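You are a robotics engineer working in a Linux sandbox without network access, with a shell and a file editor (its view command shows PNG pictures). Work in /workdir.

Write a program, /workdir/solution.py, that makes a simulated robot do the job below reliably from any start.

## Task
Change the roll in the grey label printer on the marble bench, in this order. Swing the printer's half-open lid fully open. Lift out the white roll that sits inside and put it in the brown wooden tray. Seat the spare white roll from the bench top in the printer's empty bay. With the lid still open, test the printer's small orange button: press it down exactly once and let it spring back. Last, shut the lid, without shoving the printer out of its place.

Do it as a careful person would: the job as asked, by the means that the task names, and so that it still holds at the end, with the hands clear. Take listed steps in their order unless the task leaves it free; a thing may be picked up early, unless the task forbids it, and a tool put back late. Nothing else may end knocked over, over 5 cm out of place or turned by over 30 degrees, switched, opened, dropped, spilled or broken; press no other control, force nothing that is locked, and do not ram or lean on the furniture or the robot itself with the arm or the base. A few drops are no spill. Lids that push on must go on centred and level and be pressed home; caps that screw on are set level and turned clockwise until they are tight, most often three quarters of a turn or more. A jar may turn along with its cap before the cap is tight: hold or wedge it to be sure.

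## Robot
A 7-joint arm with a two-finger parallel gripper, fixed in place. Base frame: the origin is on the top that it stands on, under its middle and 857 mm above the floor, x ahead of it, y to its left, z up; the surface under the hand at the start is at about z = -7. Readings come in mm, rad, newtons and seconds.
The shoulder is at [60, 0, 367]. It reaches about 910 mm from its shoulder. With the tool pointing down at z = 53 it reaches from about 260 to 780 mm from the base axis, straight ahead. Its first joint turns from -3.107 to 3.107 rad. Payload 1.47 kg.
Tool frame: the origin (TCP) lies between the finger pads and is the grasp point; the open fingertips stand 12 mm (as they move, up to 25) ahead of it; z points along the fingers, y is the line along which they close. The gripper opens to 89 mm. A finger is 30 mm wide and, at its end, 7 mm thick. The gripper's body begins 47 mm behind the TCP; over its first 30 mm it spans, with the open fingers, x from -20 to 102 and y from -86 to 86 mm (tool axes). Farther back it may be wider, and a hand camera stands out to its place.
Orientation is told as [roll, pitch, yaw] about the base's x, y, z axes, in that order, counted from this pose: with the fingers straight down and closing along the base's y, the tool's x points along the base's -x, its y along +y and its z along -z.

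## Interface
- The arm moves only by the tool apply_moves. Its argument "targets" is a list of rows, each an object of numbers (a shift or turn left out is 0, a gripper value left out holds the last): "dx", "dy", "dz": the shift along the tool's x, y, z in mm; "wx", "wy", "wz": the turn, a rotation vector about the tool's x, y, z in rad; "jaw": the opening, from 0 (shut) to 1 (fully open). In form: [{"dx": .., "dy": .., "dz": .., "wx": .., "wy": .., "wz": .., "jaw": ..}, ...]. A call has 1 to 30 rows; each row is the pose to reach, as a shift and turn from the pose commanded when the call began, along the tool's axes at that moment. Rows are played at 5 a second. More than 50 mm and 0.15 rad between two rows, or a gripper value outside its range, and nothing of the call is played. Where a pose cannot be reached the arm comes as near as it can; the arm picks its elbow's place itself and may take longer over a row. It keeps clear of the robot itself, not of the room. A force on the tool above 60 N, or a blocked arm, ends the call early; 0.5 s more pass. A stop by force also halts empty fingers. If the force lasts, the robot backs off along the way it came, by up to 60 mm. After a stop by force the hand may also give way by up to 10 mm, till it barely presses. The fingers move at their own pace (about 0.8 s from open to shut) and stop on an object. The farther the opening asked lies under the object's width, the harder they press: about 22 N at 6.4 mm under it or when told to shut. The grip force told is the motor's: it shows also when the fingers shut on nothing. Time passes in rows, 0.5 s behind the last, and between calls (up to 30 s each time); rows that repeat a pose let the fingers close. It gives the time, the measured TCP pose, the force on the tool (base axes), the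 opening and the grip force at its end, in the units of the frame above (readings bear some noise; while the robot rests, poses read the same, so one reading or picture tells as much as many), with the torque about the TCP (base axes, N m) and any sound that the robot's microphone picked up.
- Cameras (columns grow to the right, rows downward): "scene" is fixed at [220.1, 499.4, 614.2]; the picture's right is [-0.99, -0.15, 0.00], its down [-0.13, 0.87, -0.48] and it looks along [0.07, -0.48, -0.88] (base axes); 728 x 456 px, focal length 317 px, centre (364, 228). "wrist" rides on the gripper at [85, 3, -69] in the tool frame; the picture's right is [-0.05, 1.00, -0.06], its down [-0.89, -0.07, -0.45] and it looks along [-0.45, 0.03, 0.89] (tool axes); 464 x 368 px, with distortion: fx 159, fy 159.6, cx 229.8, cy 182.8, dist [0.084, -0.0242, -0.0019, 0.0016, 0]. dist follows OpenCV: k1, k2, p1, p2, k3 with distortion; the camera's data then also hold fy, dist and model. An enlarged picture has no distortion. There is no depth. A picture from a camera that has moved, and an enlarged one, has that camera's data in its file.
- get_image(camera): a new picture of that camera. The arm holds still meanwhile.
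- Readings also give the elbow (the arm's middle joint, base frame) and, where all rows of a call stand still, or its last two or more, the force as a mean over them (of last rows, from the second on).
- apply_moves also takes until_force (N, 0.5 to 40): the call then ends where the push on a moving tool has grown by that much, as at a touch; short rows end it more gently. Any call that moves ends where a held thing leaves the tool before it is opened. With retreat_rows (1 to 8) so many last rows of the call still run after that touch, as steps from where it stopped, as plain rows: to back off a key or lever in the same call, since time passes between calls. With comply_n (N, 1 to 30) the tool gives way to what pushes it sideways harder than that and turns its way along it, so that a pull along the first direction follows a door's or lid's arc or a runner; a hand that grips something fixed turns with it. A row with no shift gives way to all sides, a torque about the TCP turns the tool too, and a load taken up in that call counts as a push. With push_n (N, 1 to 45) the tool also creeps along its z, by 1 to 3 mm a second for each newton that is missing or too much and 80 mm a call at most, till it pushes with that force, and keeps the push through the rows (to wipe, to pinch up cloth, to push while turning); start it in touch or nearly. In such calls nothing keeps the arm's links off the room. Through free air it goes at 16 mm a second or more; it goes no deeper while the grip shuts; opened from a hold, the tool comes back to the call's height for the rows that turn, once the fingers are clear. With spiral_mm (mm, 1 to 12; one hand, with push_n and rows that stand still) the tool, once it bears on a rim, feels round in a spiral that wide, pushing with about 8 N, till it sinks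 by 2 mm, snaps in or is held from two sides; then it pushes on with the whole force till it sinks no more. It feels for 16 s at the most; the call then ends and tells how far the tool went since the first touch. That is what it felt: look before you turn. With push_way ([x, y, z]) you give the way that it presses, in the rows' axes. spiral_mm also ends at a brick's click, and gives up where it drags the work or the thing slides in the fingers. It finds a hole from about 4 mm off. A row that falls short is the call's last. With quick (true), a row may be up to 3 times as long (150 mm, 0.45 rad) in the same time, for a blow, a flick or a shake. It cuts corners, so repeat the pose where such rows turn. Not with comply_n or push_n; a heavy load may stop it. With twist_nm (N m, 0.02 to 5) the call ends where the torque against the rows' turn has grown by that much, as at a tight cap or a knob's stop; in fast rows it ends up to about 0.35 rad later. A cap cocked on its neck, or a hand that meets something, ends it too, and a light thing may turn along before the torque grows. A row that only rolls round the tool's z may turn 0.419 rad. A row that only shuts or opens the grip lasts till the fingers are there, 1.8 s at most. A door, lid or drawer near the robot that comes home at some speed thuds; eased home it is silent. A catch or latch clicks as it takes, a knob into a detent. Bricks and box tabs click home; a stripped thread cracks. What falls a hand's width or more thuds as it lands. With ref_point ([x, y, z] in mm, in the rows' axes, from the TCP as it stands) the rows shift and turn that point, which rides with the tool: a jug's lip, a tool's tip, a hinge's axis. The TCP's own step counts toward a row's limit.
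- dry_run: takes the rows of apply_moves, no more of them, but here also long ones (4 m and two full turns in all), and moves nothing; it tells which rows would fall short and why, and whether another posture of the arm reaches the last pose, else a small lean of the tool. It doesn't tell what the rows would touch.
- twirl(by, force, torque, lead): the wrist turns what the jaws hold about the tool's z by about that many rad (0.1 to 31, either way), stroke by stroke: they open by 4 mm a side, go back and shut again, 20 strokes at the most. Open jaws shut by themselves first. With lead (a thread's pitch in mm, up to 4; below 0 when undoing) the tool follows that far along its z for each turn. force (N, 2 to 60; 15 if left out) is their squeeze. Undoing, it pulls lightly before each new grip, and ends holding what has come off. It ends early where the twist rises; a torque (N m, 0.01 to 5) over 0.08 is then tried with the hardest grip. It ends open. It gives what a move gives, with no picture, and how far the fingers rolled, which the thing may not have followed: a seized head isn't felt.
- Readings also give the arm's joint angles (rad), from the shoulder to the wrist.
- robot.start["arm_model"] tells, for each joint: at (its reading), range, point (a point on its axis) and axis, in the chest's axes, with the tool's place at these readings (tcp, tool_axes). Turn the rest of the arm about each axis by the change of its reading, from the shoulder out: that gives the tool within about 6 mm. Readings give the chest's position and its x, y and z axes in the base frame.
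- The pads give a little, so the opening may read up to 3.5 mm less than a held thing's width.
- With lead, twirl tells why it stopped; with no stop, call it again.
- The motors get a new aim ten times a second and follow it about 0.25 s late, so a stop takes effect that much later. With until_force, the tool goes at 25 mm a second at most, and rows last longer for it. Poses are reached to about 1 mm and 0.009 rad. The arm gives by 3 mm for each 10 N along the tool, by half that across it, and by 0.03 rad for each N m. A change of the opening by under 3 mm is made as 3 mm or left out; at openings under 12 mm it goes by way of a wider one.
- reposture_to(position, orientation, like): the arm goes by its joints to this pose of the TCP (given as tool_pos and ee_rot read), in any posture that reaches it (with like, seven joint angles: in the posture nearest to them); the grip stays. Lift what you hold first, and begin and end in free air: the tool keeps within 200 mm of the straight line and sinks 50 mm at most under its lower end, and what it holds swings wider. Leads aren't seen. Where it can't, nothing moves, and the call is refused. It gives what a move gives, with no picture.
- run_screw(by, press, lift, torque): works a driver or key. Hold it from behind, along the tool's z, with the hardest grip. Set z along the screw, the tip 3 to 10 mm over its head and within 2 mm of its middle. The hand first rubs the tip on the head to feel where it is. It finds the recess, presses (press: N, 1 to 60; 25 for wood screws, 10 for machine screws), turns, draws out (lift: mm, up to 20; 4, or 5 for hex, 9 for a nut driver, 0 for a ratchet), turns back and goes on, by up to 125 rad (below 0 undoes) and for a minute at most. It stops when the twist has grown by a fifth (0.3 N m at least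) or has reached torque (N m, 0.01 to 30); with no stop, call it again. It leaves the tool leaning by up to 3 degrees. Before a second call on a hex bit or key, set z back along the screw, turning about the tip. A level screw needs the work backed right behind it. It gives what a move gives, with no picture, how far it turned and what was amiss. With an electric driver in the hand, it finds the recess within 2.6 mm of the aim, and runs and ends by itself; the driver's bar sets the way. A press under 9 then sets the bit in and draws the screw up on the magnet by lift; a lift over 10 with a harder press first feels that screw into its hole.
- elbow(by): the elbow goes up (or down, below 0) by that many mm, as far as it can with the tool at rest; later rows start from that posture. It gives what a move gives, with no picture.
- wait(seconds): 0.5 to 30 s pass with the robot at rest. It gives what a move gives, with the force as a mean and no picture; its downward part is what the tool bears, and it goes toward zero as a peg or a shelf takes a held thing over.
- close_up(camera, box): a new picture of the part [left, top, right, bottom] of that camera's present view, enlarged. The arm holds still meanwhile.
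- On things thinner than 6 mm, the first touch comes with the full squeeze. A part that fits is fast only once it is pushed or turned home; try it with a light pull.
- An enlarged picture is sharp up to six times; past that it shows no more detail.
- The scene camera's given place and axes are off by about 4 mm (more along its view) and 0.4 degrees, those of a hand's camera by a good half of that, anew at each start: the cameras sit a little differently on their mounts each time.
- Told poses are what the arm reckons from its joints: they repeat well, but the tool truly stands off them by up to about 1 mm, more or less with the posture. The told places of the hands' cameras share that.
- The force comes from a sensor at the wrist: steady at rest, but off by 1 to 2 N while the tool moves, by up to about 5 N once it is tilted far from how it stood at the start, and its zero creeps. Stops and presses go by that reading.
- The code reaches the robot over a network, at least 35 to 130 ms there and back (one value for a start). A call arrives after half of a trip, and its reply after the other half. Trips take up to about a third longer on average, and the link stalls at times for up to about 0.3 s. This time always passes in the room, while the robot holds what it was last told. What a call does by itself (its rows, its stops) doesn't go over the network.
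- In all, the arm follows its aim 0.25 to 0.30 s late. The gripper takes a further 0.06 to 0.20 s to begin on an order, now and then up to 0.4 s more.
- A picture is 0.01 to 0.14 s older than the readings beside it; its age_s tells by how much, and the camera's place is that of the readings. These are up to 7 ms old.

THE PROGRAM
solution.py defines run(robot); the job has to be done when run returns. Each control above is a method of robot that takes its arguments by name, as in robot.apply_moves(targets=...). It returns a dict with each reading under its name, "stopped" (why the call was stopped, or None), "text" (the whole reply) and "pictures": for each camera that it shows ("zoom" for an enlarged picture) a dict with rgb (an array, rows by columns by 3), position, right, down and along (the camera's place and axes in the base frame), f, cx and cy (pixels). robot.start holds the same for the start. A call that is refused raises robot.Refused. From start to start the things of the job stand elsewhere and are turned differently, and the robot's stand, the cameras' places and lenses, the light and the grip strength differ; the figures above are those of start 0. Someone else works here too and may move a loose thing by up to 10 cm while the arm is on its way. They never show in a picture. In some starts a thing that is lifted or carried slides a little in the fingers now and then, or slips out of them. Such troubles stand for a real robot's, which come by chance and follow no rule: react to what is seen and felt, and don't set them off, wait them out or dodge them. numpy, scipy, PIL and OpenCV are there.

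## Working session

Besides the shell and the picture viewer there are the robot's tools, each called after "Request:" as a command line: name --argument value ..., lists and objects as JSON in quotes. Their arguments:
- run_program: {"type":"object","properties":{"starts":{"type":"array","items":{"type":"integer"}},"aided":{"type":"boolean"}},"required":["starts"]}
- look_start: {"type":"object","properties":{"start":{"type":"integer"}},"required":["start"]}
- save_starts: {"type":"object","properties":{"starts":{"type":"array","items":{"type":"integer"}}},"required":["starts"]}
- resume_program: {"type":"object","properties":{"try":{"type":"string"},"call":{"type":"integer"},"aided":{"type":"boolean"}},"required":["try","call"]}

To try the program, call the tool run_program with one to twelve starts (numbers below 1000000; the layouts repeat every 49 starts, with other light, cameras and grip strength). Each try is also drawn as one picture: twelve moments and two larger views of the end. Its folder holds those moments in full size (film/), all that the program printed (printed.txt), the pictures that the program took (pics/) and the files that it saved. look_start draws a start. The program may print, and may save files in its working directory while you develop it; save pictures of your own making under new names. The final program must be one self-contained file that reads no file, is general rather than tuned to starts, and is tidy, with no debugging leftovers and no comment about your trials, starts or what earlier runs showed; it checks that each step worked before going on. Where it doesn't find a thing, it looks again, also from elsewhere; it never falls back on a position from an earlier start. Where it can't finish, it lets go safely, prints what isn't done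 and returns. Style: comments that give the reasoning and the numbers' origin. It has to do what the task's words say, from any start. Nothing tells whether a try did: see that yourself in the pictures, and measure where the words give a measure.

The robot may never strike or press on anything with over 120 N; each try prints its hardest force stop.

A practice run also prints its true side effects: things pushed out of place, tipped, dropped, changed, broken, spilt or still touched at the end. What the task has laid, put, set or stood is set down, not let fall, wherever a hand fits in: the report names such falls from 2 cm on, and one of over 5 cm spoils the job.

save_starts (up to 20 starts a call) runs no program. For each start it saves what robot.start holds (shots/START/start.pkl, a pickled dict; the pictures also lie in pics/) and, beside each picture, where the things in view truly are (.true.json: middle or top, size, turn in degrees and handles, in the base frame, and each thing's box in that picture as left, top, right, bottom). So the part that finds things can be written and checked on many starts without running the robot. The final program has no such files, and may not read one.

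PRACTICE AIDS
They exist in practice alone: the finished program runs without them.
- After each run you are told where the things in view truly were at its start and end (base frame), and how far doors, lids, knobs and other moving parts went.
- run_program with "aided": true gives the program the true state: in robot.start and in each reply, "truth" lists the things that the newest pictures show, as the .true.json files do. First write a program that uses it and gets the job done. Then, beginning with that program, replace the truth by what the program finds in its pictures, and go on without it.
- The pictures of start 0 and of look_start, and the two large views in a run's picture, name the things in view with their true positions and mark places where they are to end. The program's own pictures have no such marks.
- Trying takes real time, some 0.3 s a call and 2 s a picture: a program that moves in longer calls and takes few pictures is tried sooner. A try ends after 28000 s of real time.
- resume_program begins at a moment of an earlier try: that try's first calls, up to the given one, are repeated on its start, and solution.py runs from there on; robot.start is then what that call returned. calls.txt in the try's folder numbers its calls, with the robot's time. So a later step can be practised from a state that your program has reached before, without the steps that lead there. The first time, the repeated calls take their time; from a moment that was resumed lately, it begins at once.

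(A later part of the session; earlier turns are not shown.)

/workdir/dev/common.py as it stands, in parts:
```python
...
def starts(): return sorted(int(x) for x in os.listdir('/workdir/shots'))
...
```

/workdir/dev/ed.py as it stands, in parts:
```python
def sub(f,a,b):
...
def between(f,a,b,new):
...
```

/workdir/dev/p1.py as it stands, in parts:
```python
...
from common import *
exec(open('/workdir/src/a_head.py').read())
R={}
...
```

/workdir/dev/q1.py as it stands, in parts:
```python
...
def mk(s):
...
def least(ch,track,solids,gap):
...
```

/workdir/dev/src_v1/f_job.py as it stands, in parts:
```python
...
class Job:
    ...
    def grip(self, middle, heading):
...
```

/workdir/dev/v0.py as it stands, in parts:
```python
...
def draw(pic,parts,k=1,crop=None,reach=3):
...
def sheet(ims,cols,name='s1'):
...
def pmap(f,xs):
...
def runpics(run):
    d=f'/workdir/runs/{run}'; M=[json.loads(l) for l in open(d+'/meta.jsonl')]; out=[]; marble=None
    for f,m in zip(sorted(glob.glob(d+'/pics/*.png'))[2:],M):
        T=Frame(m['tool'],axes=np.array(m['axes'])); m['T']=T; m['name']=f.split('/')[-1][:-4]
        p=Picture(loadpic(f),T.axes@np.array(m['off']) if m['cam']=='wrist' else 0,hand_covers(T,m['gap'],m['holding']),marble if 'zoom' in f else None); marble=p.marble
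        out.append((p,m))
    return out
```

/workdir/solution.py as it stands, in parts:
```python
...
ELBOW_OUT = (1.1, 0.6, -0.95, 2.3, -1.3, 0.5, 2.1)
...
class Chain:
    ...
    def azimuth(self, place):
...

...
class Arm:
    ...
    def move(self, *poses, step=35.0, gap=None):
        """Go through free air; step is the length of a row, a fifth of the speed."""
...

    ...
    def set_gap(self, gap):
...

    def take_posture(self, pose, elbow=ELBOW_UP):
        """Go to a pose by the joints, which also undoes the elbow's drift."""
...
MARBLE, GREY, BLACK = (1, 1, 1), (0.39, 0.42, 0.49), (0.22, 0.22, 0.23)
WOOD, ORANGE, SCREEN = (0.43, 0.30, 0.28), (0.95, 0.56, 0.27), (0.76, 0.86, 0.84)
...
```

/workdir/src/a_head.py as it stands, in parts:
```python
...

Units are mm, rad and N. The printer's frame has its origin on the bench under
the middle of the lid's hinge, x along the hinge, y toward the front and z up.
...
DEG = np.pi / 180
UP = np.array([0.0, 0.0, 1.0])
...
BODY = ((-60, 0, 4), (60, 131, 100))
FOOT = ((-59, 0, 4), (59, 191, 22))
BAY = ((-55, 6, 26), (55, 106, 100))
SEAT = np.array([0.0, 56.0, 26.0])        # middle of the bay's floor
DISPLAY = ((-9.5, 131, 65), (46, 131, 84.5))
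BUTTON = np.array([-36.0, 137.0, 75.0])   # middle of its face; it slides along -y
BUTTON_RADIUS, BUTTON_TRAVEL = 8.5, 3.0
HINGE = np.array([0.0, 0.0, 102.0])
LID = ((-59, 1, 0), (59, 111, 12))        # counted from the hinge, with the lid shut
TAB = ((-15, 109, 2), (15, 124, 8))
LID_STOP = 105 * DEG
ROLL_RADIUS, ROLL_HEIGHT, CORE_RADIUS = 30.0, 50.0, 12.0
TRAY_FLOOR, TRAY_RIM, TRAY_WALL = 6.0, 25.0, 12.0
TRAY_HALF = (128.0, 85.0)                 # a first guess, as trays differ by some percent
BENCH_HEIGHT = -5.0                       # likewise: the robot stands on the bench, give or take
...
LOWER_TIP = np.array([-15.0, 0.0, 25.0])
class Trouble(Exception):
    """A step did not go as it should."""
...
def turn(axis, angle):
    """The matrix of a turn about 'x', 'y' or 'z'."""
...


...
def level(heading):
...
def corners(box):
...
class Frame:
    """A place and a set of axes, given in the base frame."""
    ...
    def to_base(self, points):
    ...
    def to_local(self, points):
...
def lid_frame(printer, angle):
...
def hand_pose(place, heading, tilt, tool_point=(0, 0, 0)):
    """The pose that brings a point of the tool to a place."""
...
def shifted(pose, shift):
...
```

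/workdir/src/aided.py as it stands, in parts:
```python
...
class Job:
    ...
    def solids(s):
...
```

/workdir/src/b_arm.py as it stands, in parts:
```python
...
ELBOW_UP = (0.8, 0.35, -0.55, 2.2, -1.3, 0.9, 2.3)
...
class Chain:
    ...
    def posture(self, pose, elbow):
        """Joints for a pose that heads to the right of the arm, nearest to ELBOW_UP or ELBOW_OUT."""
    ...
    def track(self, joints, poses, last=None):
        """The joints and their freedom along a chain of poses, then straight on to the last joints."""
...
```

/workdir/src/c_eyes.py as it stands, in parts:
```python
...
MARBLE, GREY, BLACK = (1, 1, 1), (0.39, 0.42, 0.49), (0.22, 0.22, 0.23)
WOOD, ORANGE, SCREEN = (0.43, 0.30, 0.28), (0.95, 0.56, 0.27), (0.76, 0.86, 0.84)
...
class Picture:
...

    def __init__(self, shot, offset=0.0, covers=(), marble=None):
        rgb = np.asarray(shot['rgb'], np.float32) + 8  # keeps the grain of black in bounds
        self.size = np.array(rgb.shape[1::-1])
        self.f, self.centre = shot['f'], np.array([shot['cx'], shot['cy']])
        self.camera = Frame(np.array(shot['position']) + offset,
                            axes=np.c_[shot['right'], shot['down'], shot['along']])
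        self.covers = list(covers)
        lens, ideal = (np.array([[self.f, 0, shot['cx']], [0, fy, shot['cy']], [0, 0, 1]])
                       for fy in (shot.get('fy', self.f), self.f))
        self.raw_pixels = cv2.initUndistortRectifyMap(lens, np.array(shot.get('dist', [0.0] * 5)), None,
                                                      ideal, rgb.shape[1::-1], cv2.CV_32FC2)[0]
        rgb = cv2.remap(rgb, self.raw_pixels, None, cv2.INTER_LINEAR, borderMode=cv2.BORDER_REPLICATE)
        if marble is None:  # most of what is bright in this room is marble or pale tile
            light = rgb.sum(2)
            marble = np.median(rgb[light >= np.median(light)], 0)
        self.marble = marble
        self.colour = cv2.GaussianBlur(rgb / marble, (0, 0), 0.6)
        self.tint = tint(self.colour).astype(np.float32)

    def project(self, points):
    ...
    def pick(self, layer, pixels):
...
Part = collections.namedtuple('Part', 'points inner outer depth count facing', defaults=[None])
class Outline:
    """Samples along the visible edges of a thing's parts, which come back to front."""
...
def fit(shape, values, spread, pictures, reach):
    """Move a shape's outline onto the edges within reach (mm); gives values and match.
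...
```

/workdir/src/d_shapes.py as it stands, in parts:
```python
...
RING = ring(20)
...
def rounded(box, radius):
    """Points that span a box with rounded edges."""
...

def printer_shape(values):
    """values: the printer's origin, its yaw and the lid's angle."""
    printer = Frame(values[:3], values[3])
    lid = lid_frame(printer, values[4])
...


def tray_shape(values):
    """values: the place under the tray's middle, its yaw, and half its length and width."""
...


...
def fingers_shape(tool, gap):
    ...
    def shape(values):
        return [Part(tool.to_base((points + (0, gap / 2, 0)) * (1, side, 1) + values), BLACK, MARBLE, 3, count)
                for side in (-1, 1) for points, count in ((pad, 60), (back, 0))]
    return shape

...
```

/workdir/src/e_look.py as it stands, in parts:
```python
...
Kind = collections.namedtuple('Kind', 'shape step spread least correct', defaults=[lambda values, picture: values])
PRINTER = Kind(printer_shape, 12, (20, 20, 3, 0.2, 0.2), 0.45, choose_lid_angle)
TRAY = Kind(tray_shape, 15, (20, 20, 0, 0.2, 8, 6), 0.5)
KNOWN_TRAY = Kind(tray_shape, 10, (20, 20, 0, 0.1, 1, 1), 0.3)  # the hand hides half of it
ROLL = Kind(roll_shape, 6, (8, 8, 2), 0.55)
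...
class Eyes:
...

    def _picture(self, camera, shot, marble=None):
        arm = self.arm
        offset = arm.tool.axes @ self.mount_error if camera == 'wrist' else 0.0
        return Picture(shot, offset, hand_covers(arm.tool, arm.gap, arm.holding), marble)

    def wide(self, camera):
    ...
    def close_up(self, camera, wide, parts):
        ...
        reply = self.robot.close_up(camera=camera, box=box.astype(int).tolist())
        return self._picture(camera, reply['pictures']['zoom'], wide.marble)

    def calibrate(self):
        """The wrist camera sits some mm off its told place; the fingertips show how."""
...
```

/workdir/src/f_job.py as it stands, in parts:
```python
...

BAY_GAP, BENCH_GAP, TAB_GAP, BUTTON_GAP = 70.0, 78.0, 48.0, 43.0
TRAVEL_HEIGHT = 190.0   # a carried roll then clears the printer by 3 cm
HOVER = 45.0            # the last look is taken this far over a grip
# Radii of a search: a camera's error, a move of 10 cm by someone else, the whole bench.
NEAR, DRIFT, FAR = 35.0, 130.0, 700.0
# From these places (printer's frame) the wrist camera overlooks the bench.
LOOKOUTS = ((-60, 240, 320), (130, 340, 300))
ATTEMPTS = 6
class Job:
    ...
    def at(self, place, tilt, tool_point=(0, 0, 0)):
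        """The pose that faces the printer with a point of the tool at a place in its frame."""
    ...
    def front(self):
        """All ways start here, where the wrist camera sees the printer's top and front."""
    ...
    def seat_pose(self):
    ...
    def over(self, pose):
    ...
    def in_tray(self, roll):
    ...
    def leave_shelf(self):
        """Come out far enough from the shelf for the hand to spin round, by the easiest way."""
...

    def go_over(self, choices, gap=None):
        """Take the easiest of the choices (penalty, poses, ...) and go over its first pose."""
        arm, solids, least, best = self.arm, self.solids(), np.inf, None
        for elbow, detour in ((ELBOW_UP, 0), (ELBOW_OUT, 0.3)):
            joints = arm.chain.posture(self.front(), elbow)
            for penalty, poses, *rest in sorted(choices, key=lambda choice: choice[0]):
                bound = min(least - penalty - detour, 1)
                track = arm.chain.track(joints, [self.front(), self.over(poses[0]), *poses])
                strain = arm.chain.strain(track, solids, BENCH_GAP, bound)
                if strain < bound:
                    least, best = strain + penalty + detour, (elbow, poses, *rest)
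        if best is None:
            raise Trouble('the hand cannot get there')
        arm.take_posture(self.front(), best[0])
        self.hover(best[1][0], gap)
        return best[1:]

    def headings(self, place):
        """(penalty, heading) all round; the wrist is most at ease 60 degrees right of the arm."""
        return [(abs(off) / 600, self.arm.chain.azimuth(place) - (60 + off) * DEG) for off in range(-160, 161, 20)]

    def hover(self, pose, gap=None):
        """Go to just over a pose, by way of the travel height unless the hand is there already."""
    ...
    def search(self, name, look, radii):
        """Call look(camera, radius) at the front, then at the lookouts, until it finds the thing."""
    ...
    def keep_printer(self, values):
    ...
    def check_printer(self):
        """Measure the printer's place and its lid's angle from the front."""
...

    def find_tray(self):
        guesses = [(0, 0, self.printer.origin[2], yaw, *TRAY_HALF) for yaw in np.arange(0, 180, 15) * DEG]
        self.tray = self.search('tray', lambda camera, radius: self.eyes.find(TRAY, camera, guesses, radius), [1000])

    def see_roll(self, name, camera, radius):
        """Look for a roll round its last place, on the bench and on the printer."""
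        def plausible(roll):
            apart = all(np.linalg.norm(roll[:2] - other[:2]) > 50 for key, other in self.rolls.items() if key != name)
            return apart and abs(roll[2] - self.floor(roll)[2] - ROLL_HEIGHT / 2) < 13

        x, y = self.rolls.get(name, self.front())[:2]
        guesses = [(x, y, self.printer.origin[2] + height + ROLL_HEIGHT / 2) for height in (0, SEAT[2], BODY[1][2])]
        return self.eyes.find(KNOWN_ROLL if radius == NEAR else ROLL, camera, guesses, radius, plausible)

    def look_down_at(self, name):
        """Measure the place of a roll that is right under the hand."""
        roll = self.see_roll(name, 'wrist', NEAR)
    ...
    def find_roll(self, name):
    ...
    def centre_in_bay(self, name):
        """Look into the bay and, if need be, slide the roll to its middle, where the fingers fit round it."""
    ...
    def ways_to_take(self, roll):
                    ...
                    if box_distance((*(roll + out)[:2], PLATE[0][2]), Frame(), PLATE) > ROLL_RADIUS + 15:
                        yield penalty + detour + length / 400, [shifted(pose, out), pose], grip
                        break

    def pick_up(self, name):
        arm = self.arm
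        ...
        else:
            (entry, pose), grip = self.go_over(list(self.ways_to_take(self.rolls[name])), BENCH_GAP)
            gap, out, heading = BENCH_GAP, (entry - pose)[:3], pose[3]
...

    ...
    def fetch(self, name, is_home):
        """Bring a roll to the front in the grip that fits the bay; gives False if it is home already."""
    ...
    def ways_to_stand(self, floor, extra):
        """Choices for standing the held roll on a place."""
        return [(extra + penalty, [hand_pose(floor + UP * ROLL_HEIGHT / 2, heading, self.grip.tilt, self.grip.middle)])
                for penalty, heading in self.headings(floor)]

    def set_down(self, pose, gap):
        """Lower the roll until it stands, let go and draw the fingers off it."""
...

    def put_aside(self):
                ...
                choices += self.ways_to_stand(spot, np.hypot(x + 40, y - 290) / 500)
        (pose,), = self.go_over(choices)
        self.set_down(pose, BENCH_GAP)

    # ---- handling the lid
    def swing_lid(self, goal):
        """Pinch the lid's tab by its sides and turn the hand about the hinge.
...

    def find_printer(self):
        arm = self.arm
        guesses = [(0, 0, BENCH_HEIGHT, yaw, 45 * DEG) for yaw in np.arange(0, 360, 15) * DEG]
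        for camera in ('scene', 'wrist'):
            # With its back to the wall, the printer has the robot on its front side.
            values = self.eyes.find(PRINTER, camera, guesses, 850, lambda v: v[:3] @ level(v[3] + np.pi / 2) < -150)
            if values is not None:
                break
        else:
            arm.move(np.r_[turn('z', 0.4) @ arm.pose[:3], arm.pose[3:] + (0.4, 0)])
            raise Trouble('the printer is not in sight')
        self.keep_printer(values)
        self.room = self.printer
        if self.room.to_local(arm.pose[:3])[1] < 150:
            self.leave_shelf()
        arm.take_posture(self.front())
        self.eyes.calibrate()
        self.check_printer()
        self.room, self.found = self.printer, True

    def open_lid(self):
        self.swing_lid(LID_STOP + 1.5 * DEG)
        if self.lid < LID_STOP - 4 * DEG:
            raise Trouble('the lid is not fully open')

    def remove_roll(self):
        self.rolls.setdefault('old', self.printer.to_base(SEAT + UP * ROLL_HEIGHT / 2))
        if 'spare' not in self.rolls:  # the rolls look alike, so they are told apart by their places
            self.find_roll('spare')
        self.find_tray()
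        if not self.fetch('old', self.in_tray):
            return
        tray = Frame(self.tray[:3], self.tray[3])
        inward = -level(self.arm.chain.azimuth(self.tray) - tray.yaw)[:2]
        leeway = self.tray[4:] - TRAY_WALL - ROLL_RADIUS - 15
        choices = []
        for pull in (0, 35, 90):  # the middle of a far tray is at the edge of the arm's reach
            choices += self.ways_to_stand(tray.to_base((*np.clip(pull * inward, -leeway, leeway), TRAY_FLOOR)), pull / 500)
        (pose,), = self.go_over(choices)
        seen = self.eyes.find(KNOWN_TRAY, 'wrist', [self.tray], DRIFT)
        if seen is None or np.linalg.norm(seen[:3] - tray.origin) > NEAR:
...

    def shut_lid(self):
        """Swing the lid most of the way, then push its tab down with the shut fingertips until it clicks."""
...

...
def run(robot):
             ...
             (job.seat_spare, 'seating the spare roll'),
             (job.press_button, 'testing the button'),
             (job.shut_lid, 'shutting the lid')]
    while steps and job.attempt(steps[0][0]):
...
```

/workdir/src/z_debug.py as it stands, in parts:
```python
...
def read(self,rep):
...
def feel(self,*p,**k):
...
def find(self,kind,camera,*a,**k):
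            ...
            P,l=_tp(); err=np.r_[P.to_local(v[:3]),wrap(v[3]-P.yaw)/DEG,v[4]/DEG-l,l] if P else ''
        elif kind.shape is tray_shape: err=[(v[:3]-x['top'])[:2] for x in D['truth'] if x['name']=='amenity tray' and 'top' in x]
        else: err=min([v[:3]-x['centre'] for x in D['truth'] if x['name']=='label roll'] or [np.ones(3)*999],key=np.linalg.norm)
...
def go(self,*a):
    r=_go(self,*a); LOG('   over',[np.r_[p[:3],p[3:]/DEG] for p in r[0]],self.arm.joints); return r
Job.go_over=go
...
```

View /workdir/pics/s1.png

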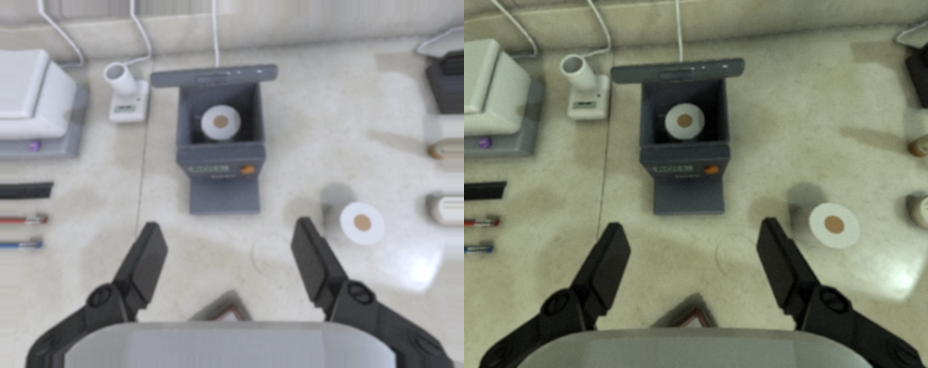

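```bash
cd /workdir/dev && cat > v12.py <<'E'
# refit every accepted find of the runs on its close-up; report matches and errors
from q1 import *
import re,pickle
np.set_printoptions(precision=2, suppress=True, linewidth=200)
def one(run):
    P=runpics(run); L=[l for l in open(f'/workdir/runs/{run}/log.txt') if ' find ' in l]; out=[]
    calls=[l.split() for l in open(f'/workdir/runs/{run}/calls.txt')]; T={int(c[0]):float(c[1]) for c in calls}
    Z=[(T[int(m['name'][:3])],p,m,P[i-1][0]) for i,(p,m) in enumerate(P) if 'zoom' in m['name']]
    for l in L:
        x=re.search(r'(\S+) find (\w+) (\w+) \[(.*?)\] m (\S+)',l)
        if x:
            v=np.array(x[4].split(),float); n=x[2].split('_')[-1]; K={'tray':KNOWN_TRAY if x[3]=='wrist' else TRAY,'roll':ROLL,'printer':PRINTER}[n]
            _,p,m,w=[z for z in Z if z[0]<=float(x[1])+.06][-1]
            if n!='roll': v=fit(K.shape,v,K.spread,[p],K.step)[0]
            v,s=fit(K.shape,v,K.spread,[p],K.step); o=Outline(p,K.shape(v)); ok=p.pick(p.clear,o.pixels)
            t=p.pick(p.tint,o.pixels-o.normals*np.maximum(o.depth*o.scale/3,1.3)[:,None])
            cols={tuple(c.round(2)):np.median(t[ok&(o.inner==c).all(1)],0) for c in np.unique(o.inner[ok],axis=0)}
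            out.append((n+' '+x[3],float(x[5]),s,run,m['name'],cols))
    return out
if __name__=='__main__':
  A=sum(pmap(one,sys.argv[1:]),[])
  for k in sorted({a[0] for a in A}):
    B=[a for a in A if a[0]==k]; print(k,len(B),'old',np.percentile([a[1] for a in B],[0,5,25,50]),'new',np.percentile([a[2] for a in B],[0,5,25,50]),min(B,key=lambda a:a[2])[3:5])
    for c in {c for a in B for c in a[5]}: T=np.array([a[5][c] for a in B if c in a[5]]); print('    ',np.array(c),T.mean(0),T.std(0))
E
python3 - <<'E'
from ed import *
sub('c_eyes.py',"covers=(), marble=None):","covers=(), wide=None):")
between('c_eyes.py',"        if marble is None:","        self.colour =","""        if wide is None:  # most of what is bright in this room is marble or pale tile
            light = rgb.sum(2)
            marble = np.median(rgb[light >= np.median(light)], 0)
        else:  # a close-up has a cast of its own and may show no marble: match it to the wide picture
            pixels = np.mgrid[0.05:1:0.03, 0.05:1:0.03].reshape(2, -1).T * self.size
            points = self.camera.to_base(np.c_[pixels - self.centre, np.full(len(pixels), self.f)])
            marble = np.median(self.pick(rgb, pixels) / wide.pick(wide.colour, wide.project(points)), 0)
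""")
sub('e_look.py',"shot, marble=None):","shot, wide=None):")
sub('e_look.py',"arm.holding), marble)","arm.holding), wide)")
sub('e_look.py',"['zoom'], wide.marble)","['zoom'], wide)")
s=open('v0.py').read().replace("; marble=p.marble","; marble=marble if 'zoom' in f else p"); open('v0.py','w').write(s)
E
head -3 ../runs/024_start31/calls.txt; ls ../runs/024_start31/pics | head -12; time python3 v12.py $(cd ../runs; ls -d 02[1234]_*)
```

```text
1 1.1 s wait
2 1.1 s get_image
3 6.9 s close_up
000_scene.json
000_scene.png
000_wrist.json
000_wrist.png
002_scene.json
002_scene.png
003_zoom.json
003_zoom.png
010_wrist.json
010_wrist.png
014_wrist.json
014_wrist.pngmultiprocessing.pool.RemoteTraceback: 
"""
Traceback (most recent call last):
  File "/workdir/dev/v12.py", line 8, in one
    Z=[(T[int(m['name'][:3])],p,m,P[i-1][0]) for i,(p,m) in enumerate(P) if 'zoom' in m['name']]
        ~^^^^^^^^^^^^^^^^^^^^
KeyError: 224
"""

The above exception was the direct cause of the following exception:

Traceback (most recent call last):
  File "/workdir/dev/v12.py", line 21, in <module>
    A=sum(pmap(one,sys.argv[1:]),[])
          ~~~~^^^^^^^^^^^^^^^^^^
  File "/workdir/dev/v0.py", line 20, in pmap
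    with mp.Pool(os.cpu_count()) as p: return p.map(f,xs,1)
                                              ~~~~~^^^^^^^^
KeyError: 224

real	0m17.150s
user	0m24.952s
sys	0m3.880s
```

```bash
cd /workdir/dev && python3 - <<'E'
s=open('v12.py').read()
s=s.replace("T={int(c[0]):float(c[1]) for c in calls}","T=[float(c[1]) for c in calls if c[3]=='close_up']").replace("T[int(m['name'][:3])]","T.pop(0)")
open('v12.py','w').write(s)
E
time python3 v12.py $(cd ../runs; ls -d 02[1234]_*)
```

```text
printer scene 32 old [0.77 0.8  0.85 0.88] new [0.74 0.77 0.84 0.87] ('021_start11', '003_zoom')
     [-0.2  -0.2  -0.29] [-0.26 -0.23 -0.12] [0.1  0.07 0.07]
     [-0.65  2.52 -0.4 ] [-0.54  2.31 -0.35] [0.1  0.33 0.27]
     [-0.84 -0.46  0.16] [-0.84 -0.38  0.14] [0.07 0.08 0.08]
printer wrist 261 old [0.6  0.72 0.8  0.84] new [0.   0.77 0.83 0.87] ('022_start14', '104_zoom')
     [-0.2  -0.2  -0.29] [-0.57 -0.28 -0.13] [0.09 0.04 0.04]
     [-0.65  2.52 -0.4 ] [-0.75  1.94 -0.12] [0.08 0.3  0.23]
     [-0.84 -0.46  0.16] [-0.78 -0.42  0.16] [0.06 0.05 0.03]
roll scene 78 old [0.44 0.85 0.89 0.91] new [0.   0.54 0.88 0.91] ('022_start14', '040_zoom')
     [-0.22  1.   -0.07] [-0.38  0.92 -0.08] [0.14 0.15 0.1 ]
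     [ 0.22 -0.16  0.06] [ 0.16 -0.16  0.07] [0.16 0.08 0.05]
roll wrist 157 old [0.48 0.7  0.87 0.92] new [0.   0.82 0.93 0.96] ('022_start14', '050_zoom')
     [-0.22  1.   -0.07] [-0.51  0.85 -0.05] [0.18 0.16 0.11]
     [ 0.22 -0.16  0.06] [-0.02 -0.23  0.07] [0.2  0.06 0.04]
tray scene 32 old [0.58 0.65 0.78 0.88] new [0.28 0.58 0.76 0.88] ('022_start14', '045_zoom')
     [-1.11  0.86  0.58] [-1.14  1.05  0.54] [0.13 0.14 0.14]
tray wrist 32 old [0.33 0.41 0.66 0.7 ] new [0.39 0.47 0.66 0.73] ('024_start31', '088_zoom')
     [-1.11  0.86  0.58] [-1.2   0.79  0.55] [0.16 0.23 0.14]
real	0m22.069s
user	0m37.122s
sys	0m1.413s
```

```bash
cd /workdir/dev && cat > q12.py <<'E'
from q1 import *
np.set_printoptions(precision=2, suppress=True, linewidth=200)
def one(s):
    j,sp,tr=mk(s); ch=j.arm.chain; q=ch.posture(j.front(),ELBOW_UP); out=f'{s} sp {j.printer.to_local(sp)[:2].round()} tray {j.printer.to_local(tr[:3])[:2].round()} base {j.printer.to_local((0,0,0))[:2].round()}'
    for L in LOOKOUTS:
        a=least(ch,ch.track(q,[j.front(),j.at(L,0),j.front()]),j.solids(),89); out+=f' {a[0]}'
    return out
print('\n'.join(pmap(one,starts())))
E
python3 q12.py
```

```text
0 sp [154. 237.] tray [186. 474.] base [-502.  413.] [  0.37   0.71 122.45 116.13] [  0.33   0.73 129.89 116.13]
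1 sp [-119.  226.] tray [358. 381.] base [-525.  421.] [  0.36   0.76 135.04 116.13] [  0.31   0.78 205.69 116.13]
2 sp [-140.  431.] tray [169. 372.] base [-460.  374.] [  0.39   0.64 105.63 116.13] [  0.36   0.65 101.26 116.13]
3 sp [-154.  515.] tray [175. 211.] base [-503.  425.] [  0.37   0.74 114.39 116.13] [  0.32   0.76 115.11 116.13]
4 sp [-16. 449.] tray [206. 458.] base [-469.  393.] [  0.38   0.65 109.87 116.13] [  0.35   0.66 108.63 116.13]
5 sp [-241.  199.] tray [ 71. 467.] base [-518.  382.] [  0.38   0.73 113.21 116.13] [  0.31   0.75 116.02 116.13]
6 sp [-260.  300.] tray [220. 418.] base [-506.  420.] [  0.37   0.73 110.8  116.13] [  0.31   0.75 110.59 116.13]
7 sp [-198.  171.] tray [119. 336.] base [-486.  404.] [  0.37   0.69 113.63 116.13] [  0.34   0.71 113.75 116.13]
8 sp [-176.  199.] tray [324. 400.] base [-458.  400.] [  0.38   0.64 113.74 116.13] [  0.36   0.65 111.9  116.13]
9 sp [-214.  354.] tray [303. 437.] base [-525.  445.] [  0.36   0.77 126.31 116.13] [  0.3    0.79 140.91 116.13]
10 sp [-215.  403.] tray [303. 398.] base [-502.  362.] [  0.38   0.7  109.2  116.13] [  0.32   0.72 109.81 116.13]
11 sp [ -2. 494.] tray [183. 385.] base [-484.  394.] [  0.37   0.67 110.27 116.13] [  0.34   0.69 110.11 116.13]
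12 sp [ 57. 259.] tray [224. 425.] base [-473.  388.] [  0.37   0.65 120.   116.13] [  0.36   0.66 170.31 116.13]
13 sp [  3. 445.] tray [277. 355.] base [-538.  384.] [  0.38   0.78 103.29 116.13] [  0.27   0.8   99.86 116.13]
14 sp [ -5. 418.] tray [295. 418.] base [-531.  424.] [  0.37   0.77 125.94 116.13] [  0.29   0.79 141.4  116.13]
15 sp [-191.  401.] tray [191. 250.] base [-513.  381.] [  0.38   0.71 118.77 116.13] [  0.32   0.73 124.88 116.13]
16 sp [-194.  386.] tray [325. 427.] base [-486.  369.] [  0.38   0.67 112.66 116.13] [  0.34   0.69 113.24 116.13]
17 sp [-44. 410.] tray [302. 376.] base [-519.  438.] [  0.37   0.76 117.45 116.13] [  0.3    0.78 120.61 116.13]
18 sp [ -4. 275.] tray [294. 401.] base [-477.  447.] [  0.37   0.71 111.82 116.13] [  0.34   0.72 110.43 116.13]
19 sp [-247.  393.] tray [214. 416.] base [-526.  391.] [  0.38   0.75 110.76 116.13] [  0.29   0.77 111.59 116.13]
20 sp [-170.  252.] tray [ 58. 389.] base [-499.  403.] [  0.37   0.71 115.92 116.13] [  0.33   0.73 117.94 116.13]
21 sp [-180.  165.] tray [195. 374.] base [-487.  390.] [  0.37   0.7   95.39 116.13] [  0.33   0.71  91.27 116.13]
22 sp [-204.  187.] tray [131. 372.] base [-492.  413.] [  0.37   0.7  111.22 116.13] [  0.33   0.71 111.23 116.13]
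23 sp [112. 496.] tray [321. 397.] base [-495.  405.] [  0.37   0.7  105.83 116.13] [  0.33   0.72 104.87 116.13]
24 sp [-191.  268.] tray [202. 253.] base [-528.  438.] [  0.37   0.79 124.47 116.13] [  0.29   0.81 135.2  116.13]
25 sp [-18. 362.] tray [166. 457.] base [-510.  368.] [  0.37   0.71 123.68 116.13] [  0.33   0.72 185.96 116.13]
26 sp [-185.  399.] tray [ 29. 357.] base [-531.  360.] [  0.38   0.76  96.4  116.13] [  0.28   0.78  92.53 116.13]
27 sp [-116.  141.] tray [189. 462.] base [-451.  450.] [  0.37   0.66 118.51 116.13] [  0.36   0.67 117.58 116.13]
28 sp [-51. 425.] tray [152. 399.] base [-473.  381.] [  0.38   0.65 106.02 116.13] [  0.35   0.67 103.85 116.13]
29 sp [-208.  178.] tray [127. 399.] base [-442.  369.] [  0.4    0.61  92.4  116.13] [  0.36   0.62  88.51 116.13]
30 sp [ -3. 252.] tray [384. 387.] base [-498.  449.] [  0.32   0.78 150.54 116.13] [  0.31   0.8  207.9  116.13]
31 sp [-194.  210.] tray [ 56. 457.] base [-520.  440.] [  0.36   0.76 126.55 116.13] [  0.3    0.78 142.22 116.13]
32 sp [-226.  255.] tray [315. 410.] base [-448.  419.] [  0.37   0.62 120.11 116.13] [  0.37   0.64 157.19 116.13]
33 sp [-27. 434.] tray [331. 432.] base [-515.  379.] [  0.38   0.72 117.89 116.13] [  0.31   0.73 123.61 116.13]
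34 sp [-257.  423.] tray [393. 458.] base [-464.  332.] [  0.38   0.64  71.6  116.13] [  0.36   0.65 200.62 116.13]
35 sp [110. 159.] tray [337. 402.] base [-510.  436.] [  0.36   0.74 120.19 116.13] [  0.31   0.76 125.75 116.13]
36 sp [ 22. 270.] tray [284. 372.] base [-528.  420.] [  0.37   0.76 120.35 116.13] [  0.29   0.78 127.31 116.13]
37 sp [-79. 381.] tray [133. 456.] base [-520.  437.] [  0.37   0.77 124.54 116.13] [  0.3    0.79 135.29 116.13]
38 sp [-145.  197.] tray [339. 464.] base [-518.  361.] [  0.38   0.73  95.19 116.13] [  0.3    0.75  91.83 116.13]
```

```bash
cd /workdir/dev; grep -h -A3 "pinch" ../runs/024_start3[01]/log.txt | cut -c1-120;  grep -h -B2 "pinch" ../runs/024_start3[01]/log.txt | cut -c1-120; cat > v13.py <<'E'
from q1 import *
np.set_printoptions(precision=2, suppress=True, linewidth=200)
def bshape(v):
    P=Frame(v[:3],v[3]); rim=BUTTON-(0,6,0)+BUTTON_RADIUS*RING[:,[0,2,1]]
    return [Part(P.to_base(np.r_[rim,rim+(0,v[4],0)]),ORANGE,GREY,5,40)]
def one(run):
    P=runpics(run); p,m=[(p,m) for p,m in P if 'zoom' in m['name'] and m['tag']=='printer_shape'][-3]
    j=mk(int(run.split('start')[1])%49)[0]; v=fit(printer_shape,np.r_[j.printer.origin,j.printer.yaw,LID_STOP],PRINTER.spread,[p],12)[0]
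    b,s=fit(bshape,np.r_[v[:4],4.5],(2,2,2,0,3),[p],4)
    return run,b[4],s,draw(p,bshape(b),4,240)
A=pmap(one,sys.argv[1:]); print(np.array([a[1] for a in A]),np.array([a[2] for a in A])); sheet([a[3] for a in sorted(A,key=lambda a:a[1])[::3]],6)
E
python3 v13.py $(cd ../runs; ls -d 02[1234]_*)
```

```text
151.9    pinch 29.2 [-0.6 -0.3  0.2] [3.0]
158.5 STEP shut_lid 
164.9 find printer wrist [  70.  -667.9   -9.8    5.6    1.8] m 0.88 err [  0.7   0.8  -1.8   0.3  -0.8 105. ] 3s
171.8    feel False [0.  0.7 0.2] [ 0.  -0.1 -0.1] 105.0
--
159.7    pinch 29.2 [-0.4 -0.5  0.5] [3.0]
166.3 STEP shut_lid 
172.7 find printer wrist [679.6  -5.5  -7.1   0.7   1.8] m 0.64 err [ -0.6  -0.1  -1.1  -0.1  -0.8 105. ] 3s
180.5    feel False [ 0.2 -0.  -0.2] [-0.3  0.3 -0.8] 105.0
150.3    feel False [0.5 0.2 0. ] [ 0.  -0.3 -0.2] 105.0
151.9    >> ['heard: click']
151.9    pinch 29.2 [-0.6 -0.3  0.2] [3.0]
--
157.5    feel False [-0.2  0.3  0.1] [-0.4 -0.3 -0.2] 105.0
159.7    >> ['heard: click']
159.7    pinch 29.2 [-0.4 -0.5  0.5] [3.0]
[4.9  4.44 5.08 5.26 4.86 5.05 4.83 4.71 5.28 5.05 4.76 5.21 4.74 4.97 4.99 5.17 5.09 5.08 5.06 4.87 5.   5.1  5.22 5.24 5.24 5.09 5.26 5.22 5.22 4.94 5.07 5.15] [0.91 0.88 0.8  0.96 0.93 0.84 0.98 0.71 0.83 0.79 0.75 0.88 0.81 0.97 0.95 0.72 0.59 0.87 0.96 0.98 0.98 0.94 0.93 0.79 0.96 0.79 0.9  0.96 0.77 0.97 0.62 0.94]
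```

View /workdir/pics/s1.png

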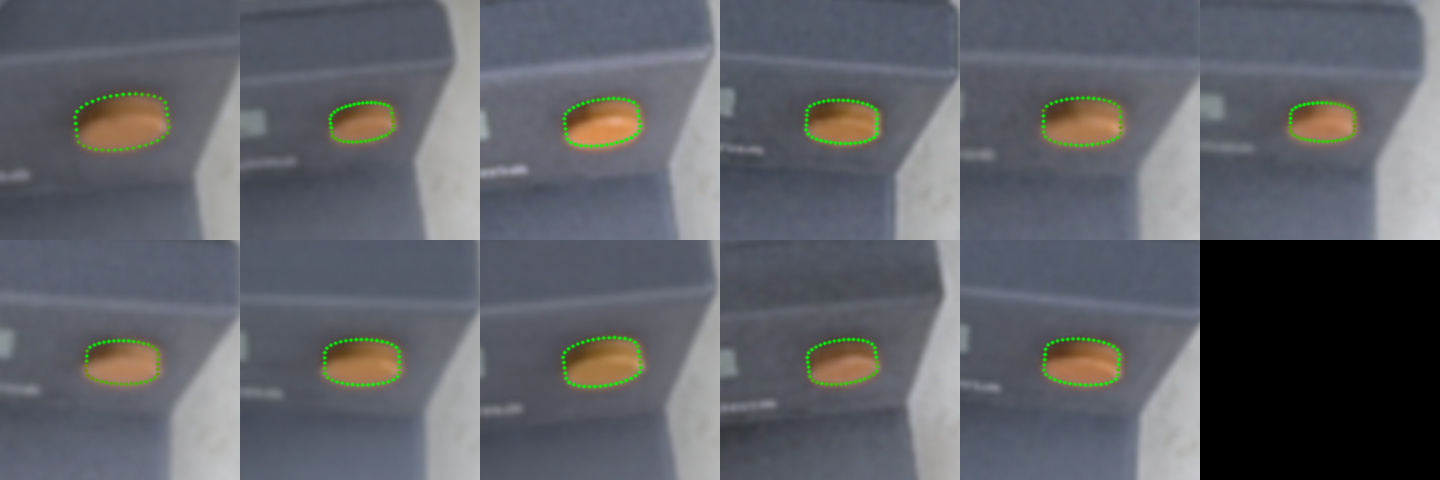

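```bash
cd /workdir/dev && python3 - <<'E'
from ed import *
# ---- head
sub('a_head.py',"""BUTTON = np.array([-36.0, 137.0, 75.0])   # middle of its face; it slides along -y
BUTTON_RADIUS, BUTTON_TRAVEL = 8.5, 3.0
""","""BUTTON = np.array([-36.0, 131.0, 75.0])   # its middle, where it leaves the front wall
BUTTON_RADIUS, BUTTON_HEIGHT, BUTTON_TRAVEL = 8.5, 6.0, 3.0
""")
sub('a_head.py','''Units are mm, rad and N.''','''There is no depth camera, so things are located by fitting their known outlines
to the pictures: roughly from the scene camera, then to 1 or 2 mm from the wrist.

Units are mm, rad and N.''')
# ---- shapes
between('d_shapes.py',"def printer_shape","def tray_shape",'''def button_shape(values):
    """values: the printer's origin, its yaw and how far the button stands out."""
    printer = Frame(values[:3], values[3])
    rim = BUTTON + BUTTON_RADIUS * RING[:, [0, 2, 1]]
    points = printer.to_base(np.r_[rim + (0, values[4], 0), rim])
    return [Part(points, ORANGE, GREY, 5, 16, printer.axes[:, 1])]


def printer_shape(values):
    """values: the printer's origin, its yaw and the lid's angle."""
    printer = Frame(values[:3], values[3])
    lid = lid_frame(printer, values[4])
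    return [Part(printer.to_base(rounded(BODY, 5)), GREY, MARBLE, 12, 48),
            Part(printer.to_base(rounded(FOOT, 5)), GREY, MARBLE, 12, 40),
            Part(lid.to_base(rounded(LID, 3)), GREY, MARBLE, 6, 30),
            Part(lid.to_base(rounded(TAB, 2)), GREY, MARBLE, 3, 8),
            Part(printer.to_base(corners(DISPLAY)), SCREEN, GREY, 3, 16, printer.axes[:, 1]),
            *button_shape((*values[:4], BUTTON_HEIGHT))]


''')
sub('d_shapes.py',"""        return [Part(tool.to_base((points + (0, gap / 2, 0)) * (1, side, 1) + values), BLACK, MARBLE, 3, count)
""","""        return [Part(tool.to_base((points + (0, gap / 2, 0)) * (1, side, 1) + values),
                     BLACK, MARBLE, 3, count)
""")
sub('e_look.py',"TRAY = Kind(tray_shape, 15,","BUTTON_CAP = Kind(button_shape, 3, (2, 2, 2, 0, 3), 0.25)\nTRAY = Kind(tray_shape, 15,")
# ---- job
between('f_job.py',"    def find_printer(self):","    def shut_lid",'''    def find_printer(self):
        """Find the printer, which tells where wall and shelf are, and bring the hand before it."""
        def faces_robot(values):  # as it must, with its back to the wall
            return Frame(values[:3], values[3]).to_local((0, 0, 0))[1] > 150

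        arm = self.arm
        guesses = [(0, 0, BENCH_HEIGHT, yaw, 45 * DEG) for yaw in np.arange(0, 360, 15) * DEG]
        for camera in ('scene', 'wrist'):
            values = self.eyes.find(PRINTER, camera, guesses, 850, faces_robot)
            if values is not None:
                break
        else:  # the arm may be hiding it, so it swings aside for the next look
            arm.move(np.r_[turn('z', 0.4) @ arm.pose[:3], arm.pose[3:] + (0.4, 0)])
            raise Trouble('the printer is not in sight')
        self.keep_printer(values)
        self.room = self.printer
        if self.room.to_local(arm.pose[:3])[1] < 150:  # the camera sweeps 120 mm round the fingers
            self.leave_shelf()
        arm.take_posture(self.front())
        self.eyes.calibrate()
        self.check_printer()
        self.room, self.found = self.printer, True

    def open_lid(self):
        """Swing the lid to its stop. The aim lies 3 mm past it, to make up for the arm's give."""
        self.swing_lid(LID_STOP + 1.5 * DEG)
        if self.lid < LID_STOP - 4 * DEG:  # from the front, an upright lid reads up to 2 degrees low
            raise Trouble('the lid is not fully open')

    def remove_roll(self):
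        """Stand the old roll in the tray, as near its middle as the arm easily reaches."""
        self.rolls.setdefault('old', self.printer.to_base(SEAT + UP * ROLL_HEIGHT / 2))
        if 'spare' not in self.rolls:  # the rolls look alike, so they are told apart by their places
            self.find_roll('spare')
        self.find_tray()
        if not self.fetch('old', self.in_tray):
            return
        tray = Frame(self.tray[:3], self.tray[3])
        inward = -level(self.arm.chain.azimuth(self.tray) - tray.yaw)[:2]
        leeway = self.tray[4:] - TRAY_WALL - ROLL_RADIUS - 15  # 15 mm for the cameras' error
        choices = []
        for pull in (0, 35, 90):
            spot = tray.to_base((*np.clip(pull * inward, -leeway, leeway), TRAY_FLOOR))
            choices += self.ways_to_stand(spot, pull / 500)
        pose = self.go_over(choices).poses[0]
        self.check_tray()
        self.set_down(shifted(pose, self.tray[:3] - tray.origin), BENCH_GAP)
        if not self.in_tray(self.look_down_at('old')):
            raise Trouble('the old roll is not in the tray')

    def seat_spare(self):
        """Stand the spare roll where the old one stood, and see that it is there."""
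        if self.fetch('spare', self.in_bay):
            self.check_printer()
            self.hover(self.seat_pose())
            self.set_down(self.seat_pose(), BAY_GAP)
        self.centre_in_bay('spare')

    def press_button(self):
        """Press the button with one finger while the other backs the wall from inside the bay.

        A push from outside alone would slide the printer.
        """
        arm = self.arm
        if self.pressed:  # never twice, whatever went wrong after the press
            return
        self.check_printer()
        # The jaws meet midway between that wall and the button pushed home, 9 mm off the side wall.
        pinched = BUTTON[1] + BUTTON_HEIGHT - BUTTON_TRAVEL - BAY[1][1]
        place = self.printer.to_base((BUTTON[0] + 5, BAY[1][1] + pinched / 2, BUTTON[2] - 2))
        pose = hand_pose(place, self.printer.yaw, 0, (0, 0, LOWER_TIP[2]))
        # Spun while it leans, the wrist would pass a singularity.
        upright = self.at((-10, 200, TRAVEL_HEIGHT), 0)
        arm.move(upright)
        self.hover(pose, BUTTON_GAP)
        clicks = arm.clicks
        try:
            if arm.feel(pose, force=3):
                raise Trouble('the fingers met something on their way to the button')
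            arm.set_gap(pinched - 6)  # 6 mm under the width give the full squeeze
            self.pressed = abs(arm.gap - pinched) < BUTTON_TRAVEL / 2
        finally:
            arm.set_gap(BUTTON_GAP)
            self.pressed |= arm.clicks > clicks
            arm.move(shifted(pose, UP * HOVER), step=12)
            arm.move(self.over(pose), upright)
        if not self.pressed:
            raise Trouble('the button did not go down')

    def check_button(self):
        """See that the button has sprung back. Its shaded root makes it look 1 mm shorter."""
        self.check_printer()
        midway = BUTTON_HEIGHT - BUTTON_TRAVEL / 2 - 1
        values = self.eyes.find(BUTTON_CAP, 'wrist', [(*self.printer.origin, self.printer.yaw, midway)], 0)
        if values is None or values[4] < midway:
            raise Trouble('the button has not sprung back')

''')
sub('f_job.py',"""             (job.press_button, 'testing the button'),
""","""             (job.press_button, 'pressing the button'),
             (job.check_button, 'seeing the button spring back'),
""")
between('f_job.py',"    def find_tray(self):","    def see_roll",'''    def find_tray(self):
        guesses = [(0, 0, self.printer.origin[2], yaw, *TRAY_HALF) for yaw in np.arange(0, 180, 15) * DEG]
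        self.tray = self.search('tray', lambda camera, radius: self.eyes.find(TRAY, camera, guesses, radius),
                                [REACH])

    def check_tray(self):
        """Measure the tray's place again with the hand over it."""
        for camera in ('wrist', 'scene'):
            seen = self.eyes.find(KNOWN_TRAY, camera, [self.tray], DRIFT)
            if seen is not None:
                break
        if seen is None or np.linalg.norm((seen - self.tray)[:2]) > NEAR:
            raise Trouble('the tray is not where it was')
        self.tray = seen

''')
sub('f_job.py',"""NEAR, DRIFT, FAR = 35.0, 130.0, 700.0
""","""NEAR, DRIFT, FAR = 35.0, 130.0, 700.0
REACH = 1000.0          # the arm gets no farther from its base
""")
sub('f_job.py',"""BAY_GAP, BENCH_GAP, TAB_GAP, BUTTON_GAP = 70.0, 78.0, 48.0, 43.0
""","""# One way to get at a place: how unwelcome it is (1 is as bad as a tight passage),
# the poses that lead there, and the grip.
Choice = collections.namedtuple('Choice', 'penalty poses grip')

# Openings that leave 9 mm on each side of a thing, or 5 to 6 mm inside the bay.
BAY_GAP, BENCH_GAP, TAB_GAP, BUTTON_GAP = 70.0, 78.0, 48.0, 43.0
""")
between('f_job.py',"    def go_over(self","    def headings",'''    def go_over(self, choices, gap=None):
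        """Go over the first pose of the easiest of the choices, and give that choice."""
        arm, solids, least, best = self.arm, self.solids(), np.inf, None
        for elbow, detour in ((ELBOW_UP, 0), (ELBOW_OUT, 0.3)):
            joints = arm.chain.posture(self.front(), elbow)
            for choice in sorted(choices, key=lambda choice: choice.penalty):
                bound = min(least - choice.penalty - detour, 1)
                track = arm.chain.track(joints, [self.front(), self.over(choice.poses[0]), *choice.poses])
                strain = arm.chain.strain(track, solids, BENCH_GAP, bound)
                if strain < bound:
                    least, best = strain + choice.penalty + detour, (elbow, choice)
        if best is None:
            raise Trouble('the hand cannot get there')
        elbow, choice = best
        arm.take_posture(self.front(), elbow)
        self.hover(choice.poses[0], gap)
        return choice

''')
sub('f_job.py',"yield penalty + detour + length / 400, [shifted(pose, out), pose], grip","yield Choice(penalty + detour + length / 400, [shifted(pose, out), pose], grip)")
sub('f_job.py',"(entry, pose), grip = self.go_over(","_, (entry, pose), grip = self.go_over(")
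between('f_job.py',"        return [(extra + penalty, [hand_pose(floor","    def set_down",'''        middle, grip = floor + UP * ROLL_HEIGHT / 2, self.grip
        return [Choice(extra + penalty, [hand_pose(middle, heading, grip.tilt, grip.middle)], grip)
                for penalty, heading in self.headings(floor)]

''')
sub('f_job.py',"""        (pose,), = self.go_over(choices)
        self.set_down(pose, BENCH_GAP)
""","""        self.set_down(self.go_over(choices).poses[0], BENCH_GAP)
""")
sub('z_debug.py',"for p in r[0]]","for p in r.poses]")
sub('z_debug.py',"        elif kind.shape is tray_shape","        elif kind is BUTTON_CAP: pass\n        elif kind.shape is tray_shape")
E
cd /workdir; bash build.sh; awk 'length>108{print FILENAME":"FNR": "$0}' src/[a-f]_*.py; python3 -m pyflakes solution.py; python3 - <<'E'
import re,ast
s=open('/workdir/solution.py').read()
names=set(re.findall(r'\b[A-Z][A-Z_]{2,}\b',s))|set(re.findall(r'def (\w+)',s))|set(re.findall(r'self\.(\w+)',s))
print([n for n in names if len(re.findall(r'\b'+n+r'\b',s))<2])
E
```

```text
src/b_arm.py:103:             least = np.minimum(least, [freedom, np.minimum(joints - self.low, self.high - joints).min(), *room])
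src/e_look.py:11:     return max(tries, key=lambda v: grey[picture.silhouette(part.points for part in printer_shape(v))].sum())
src/e_look.py:17: Kind = collections.namedtuple('Kind', 'shape step spread least correct', defaults=[lambda values, picture: values])
src/f_job.py:70:             (np.abs(Frame(self.tray[:3], self.tray[3]).to_local(roll[:3])[:2]) < self.tray[4:] - TRAY_WALL).all())
src/f_job.py:88:         costs = [chain.strain(chain.track(arm.joints, [arm.pose, pose], last), solids, FULL_GAP) for pose in poses]
src/f_job.py:121:         return [(abs(off) / 600, self.arm.chain.azimuth(place) - (60 + off) * DEG) for off in range(-160, 161, 20)]
src/f_job.py:163:         self.tray = self.search('tray', lambda camera, radius: self.eyes.find(TRAY, camera, guesses, radius),
src/f_job.py:179:             apart = all(np.linalg.norm(roll[:2] - other[:2]) > 50 for key, other in self.rolls.items() if key != name)
src/f_job.py:183:         guesses = [(x, y, self.printer.origin[2] + height + ROLL_HEIGHT / 2) for height in (0, SEAT[2], BODY[1][2])]
src/f_job.py:201:         """Look into the bay and, if need be, slide the roll to its middle, where the fingers fit round it."""
src/f_job.py:260:                 arm.move(shifted(arm.pose, UP * 4), shifted(pose, out + UP * (arm.pose[2] - pose[2] + 8)), step=12)
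src/f_job.py:328:             arm.move(shifted(clear[0], -40 * hand_frame(clear[0]).axes[:, 2]), clear[0], step=25, gap=TAB_GAP)
src/f_job.py:442:         """Swing the lid most of the way, then push its tab down with the shut fingertips until it clicks."""
['UPPER_TIP', 'TCP', 'run']
python3.13: No module named pyflakes
```

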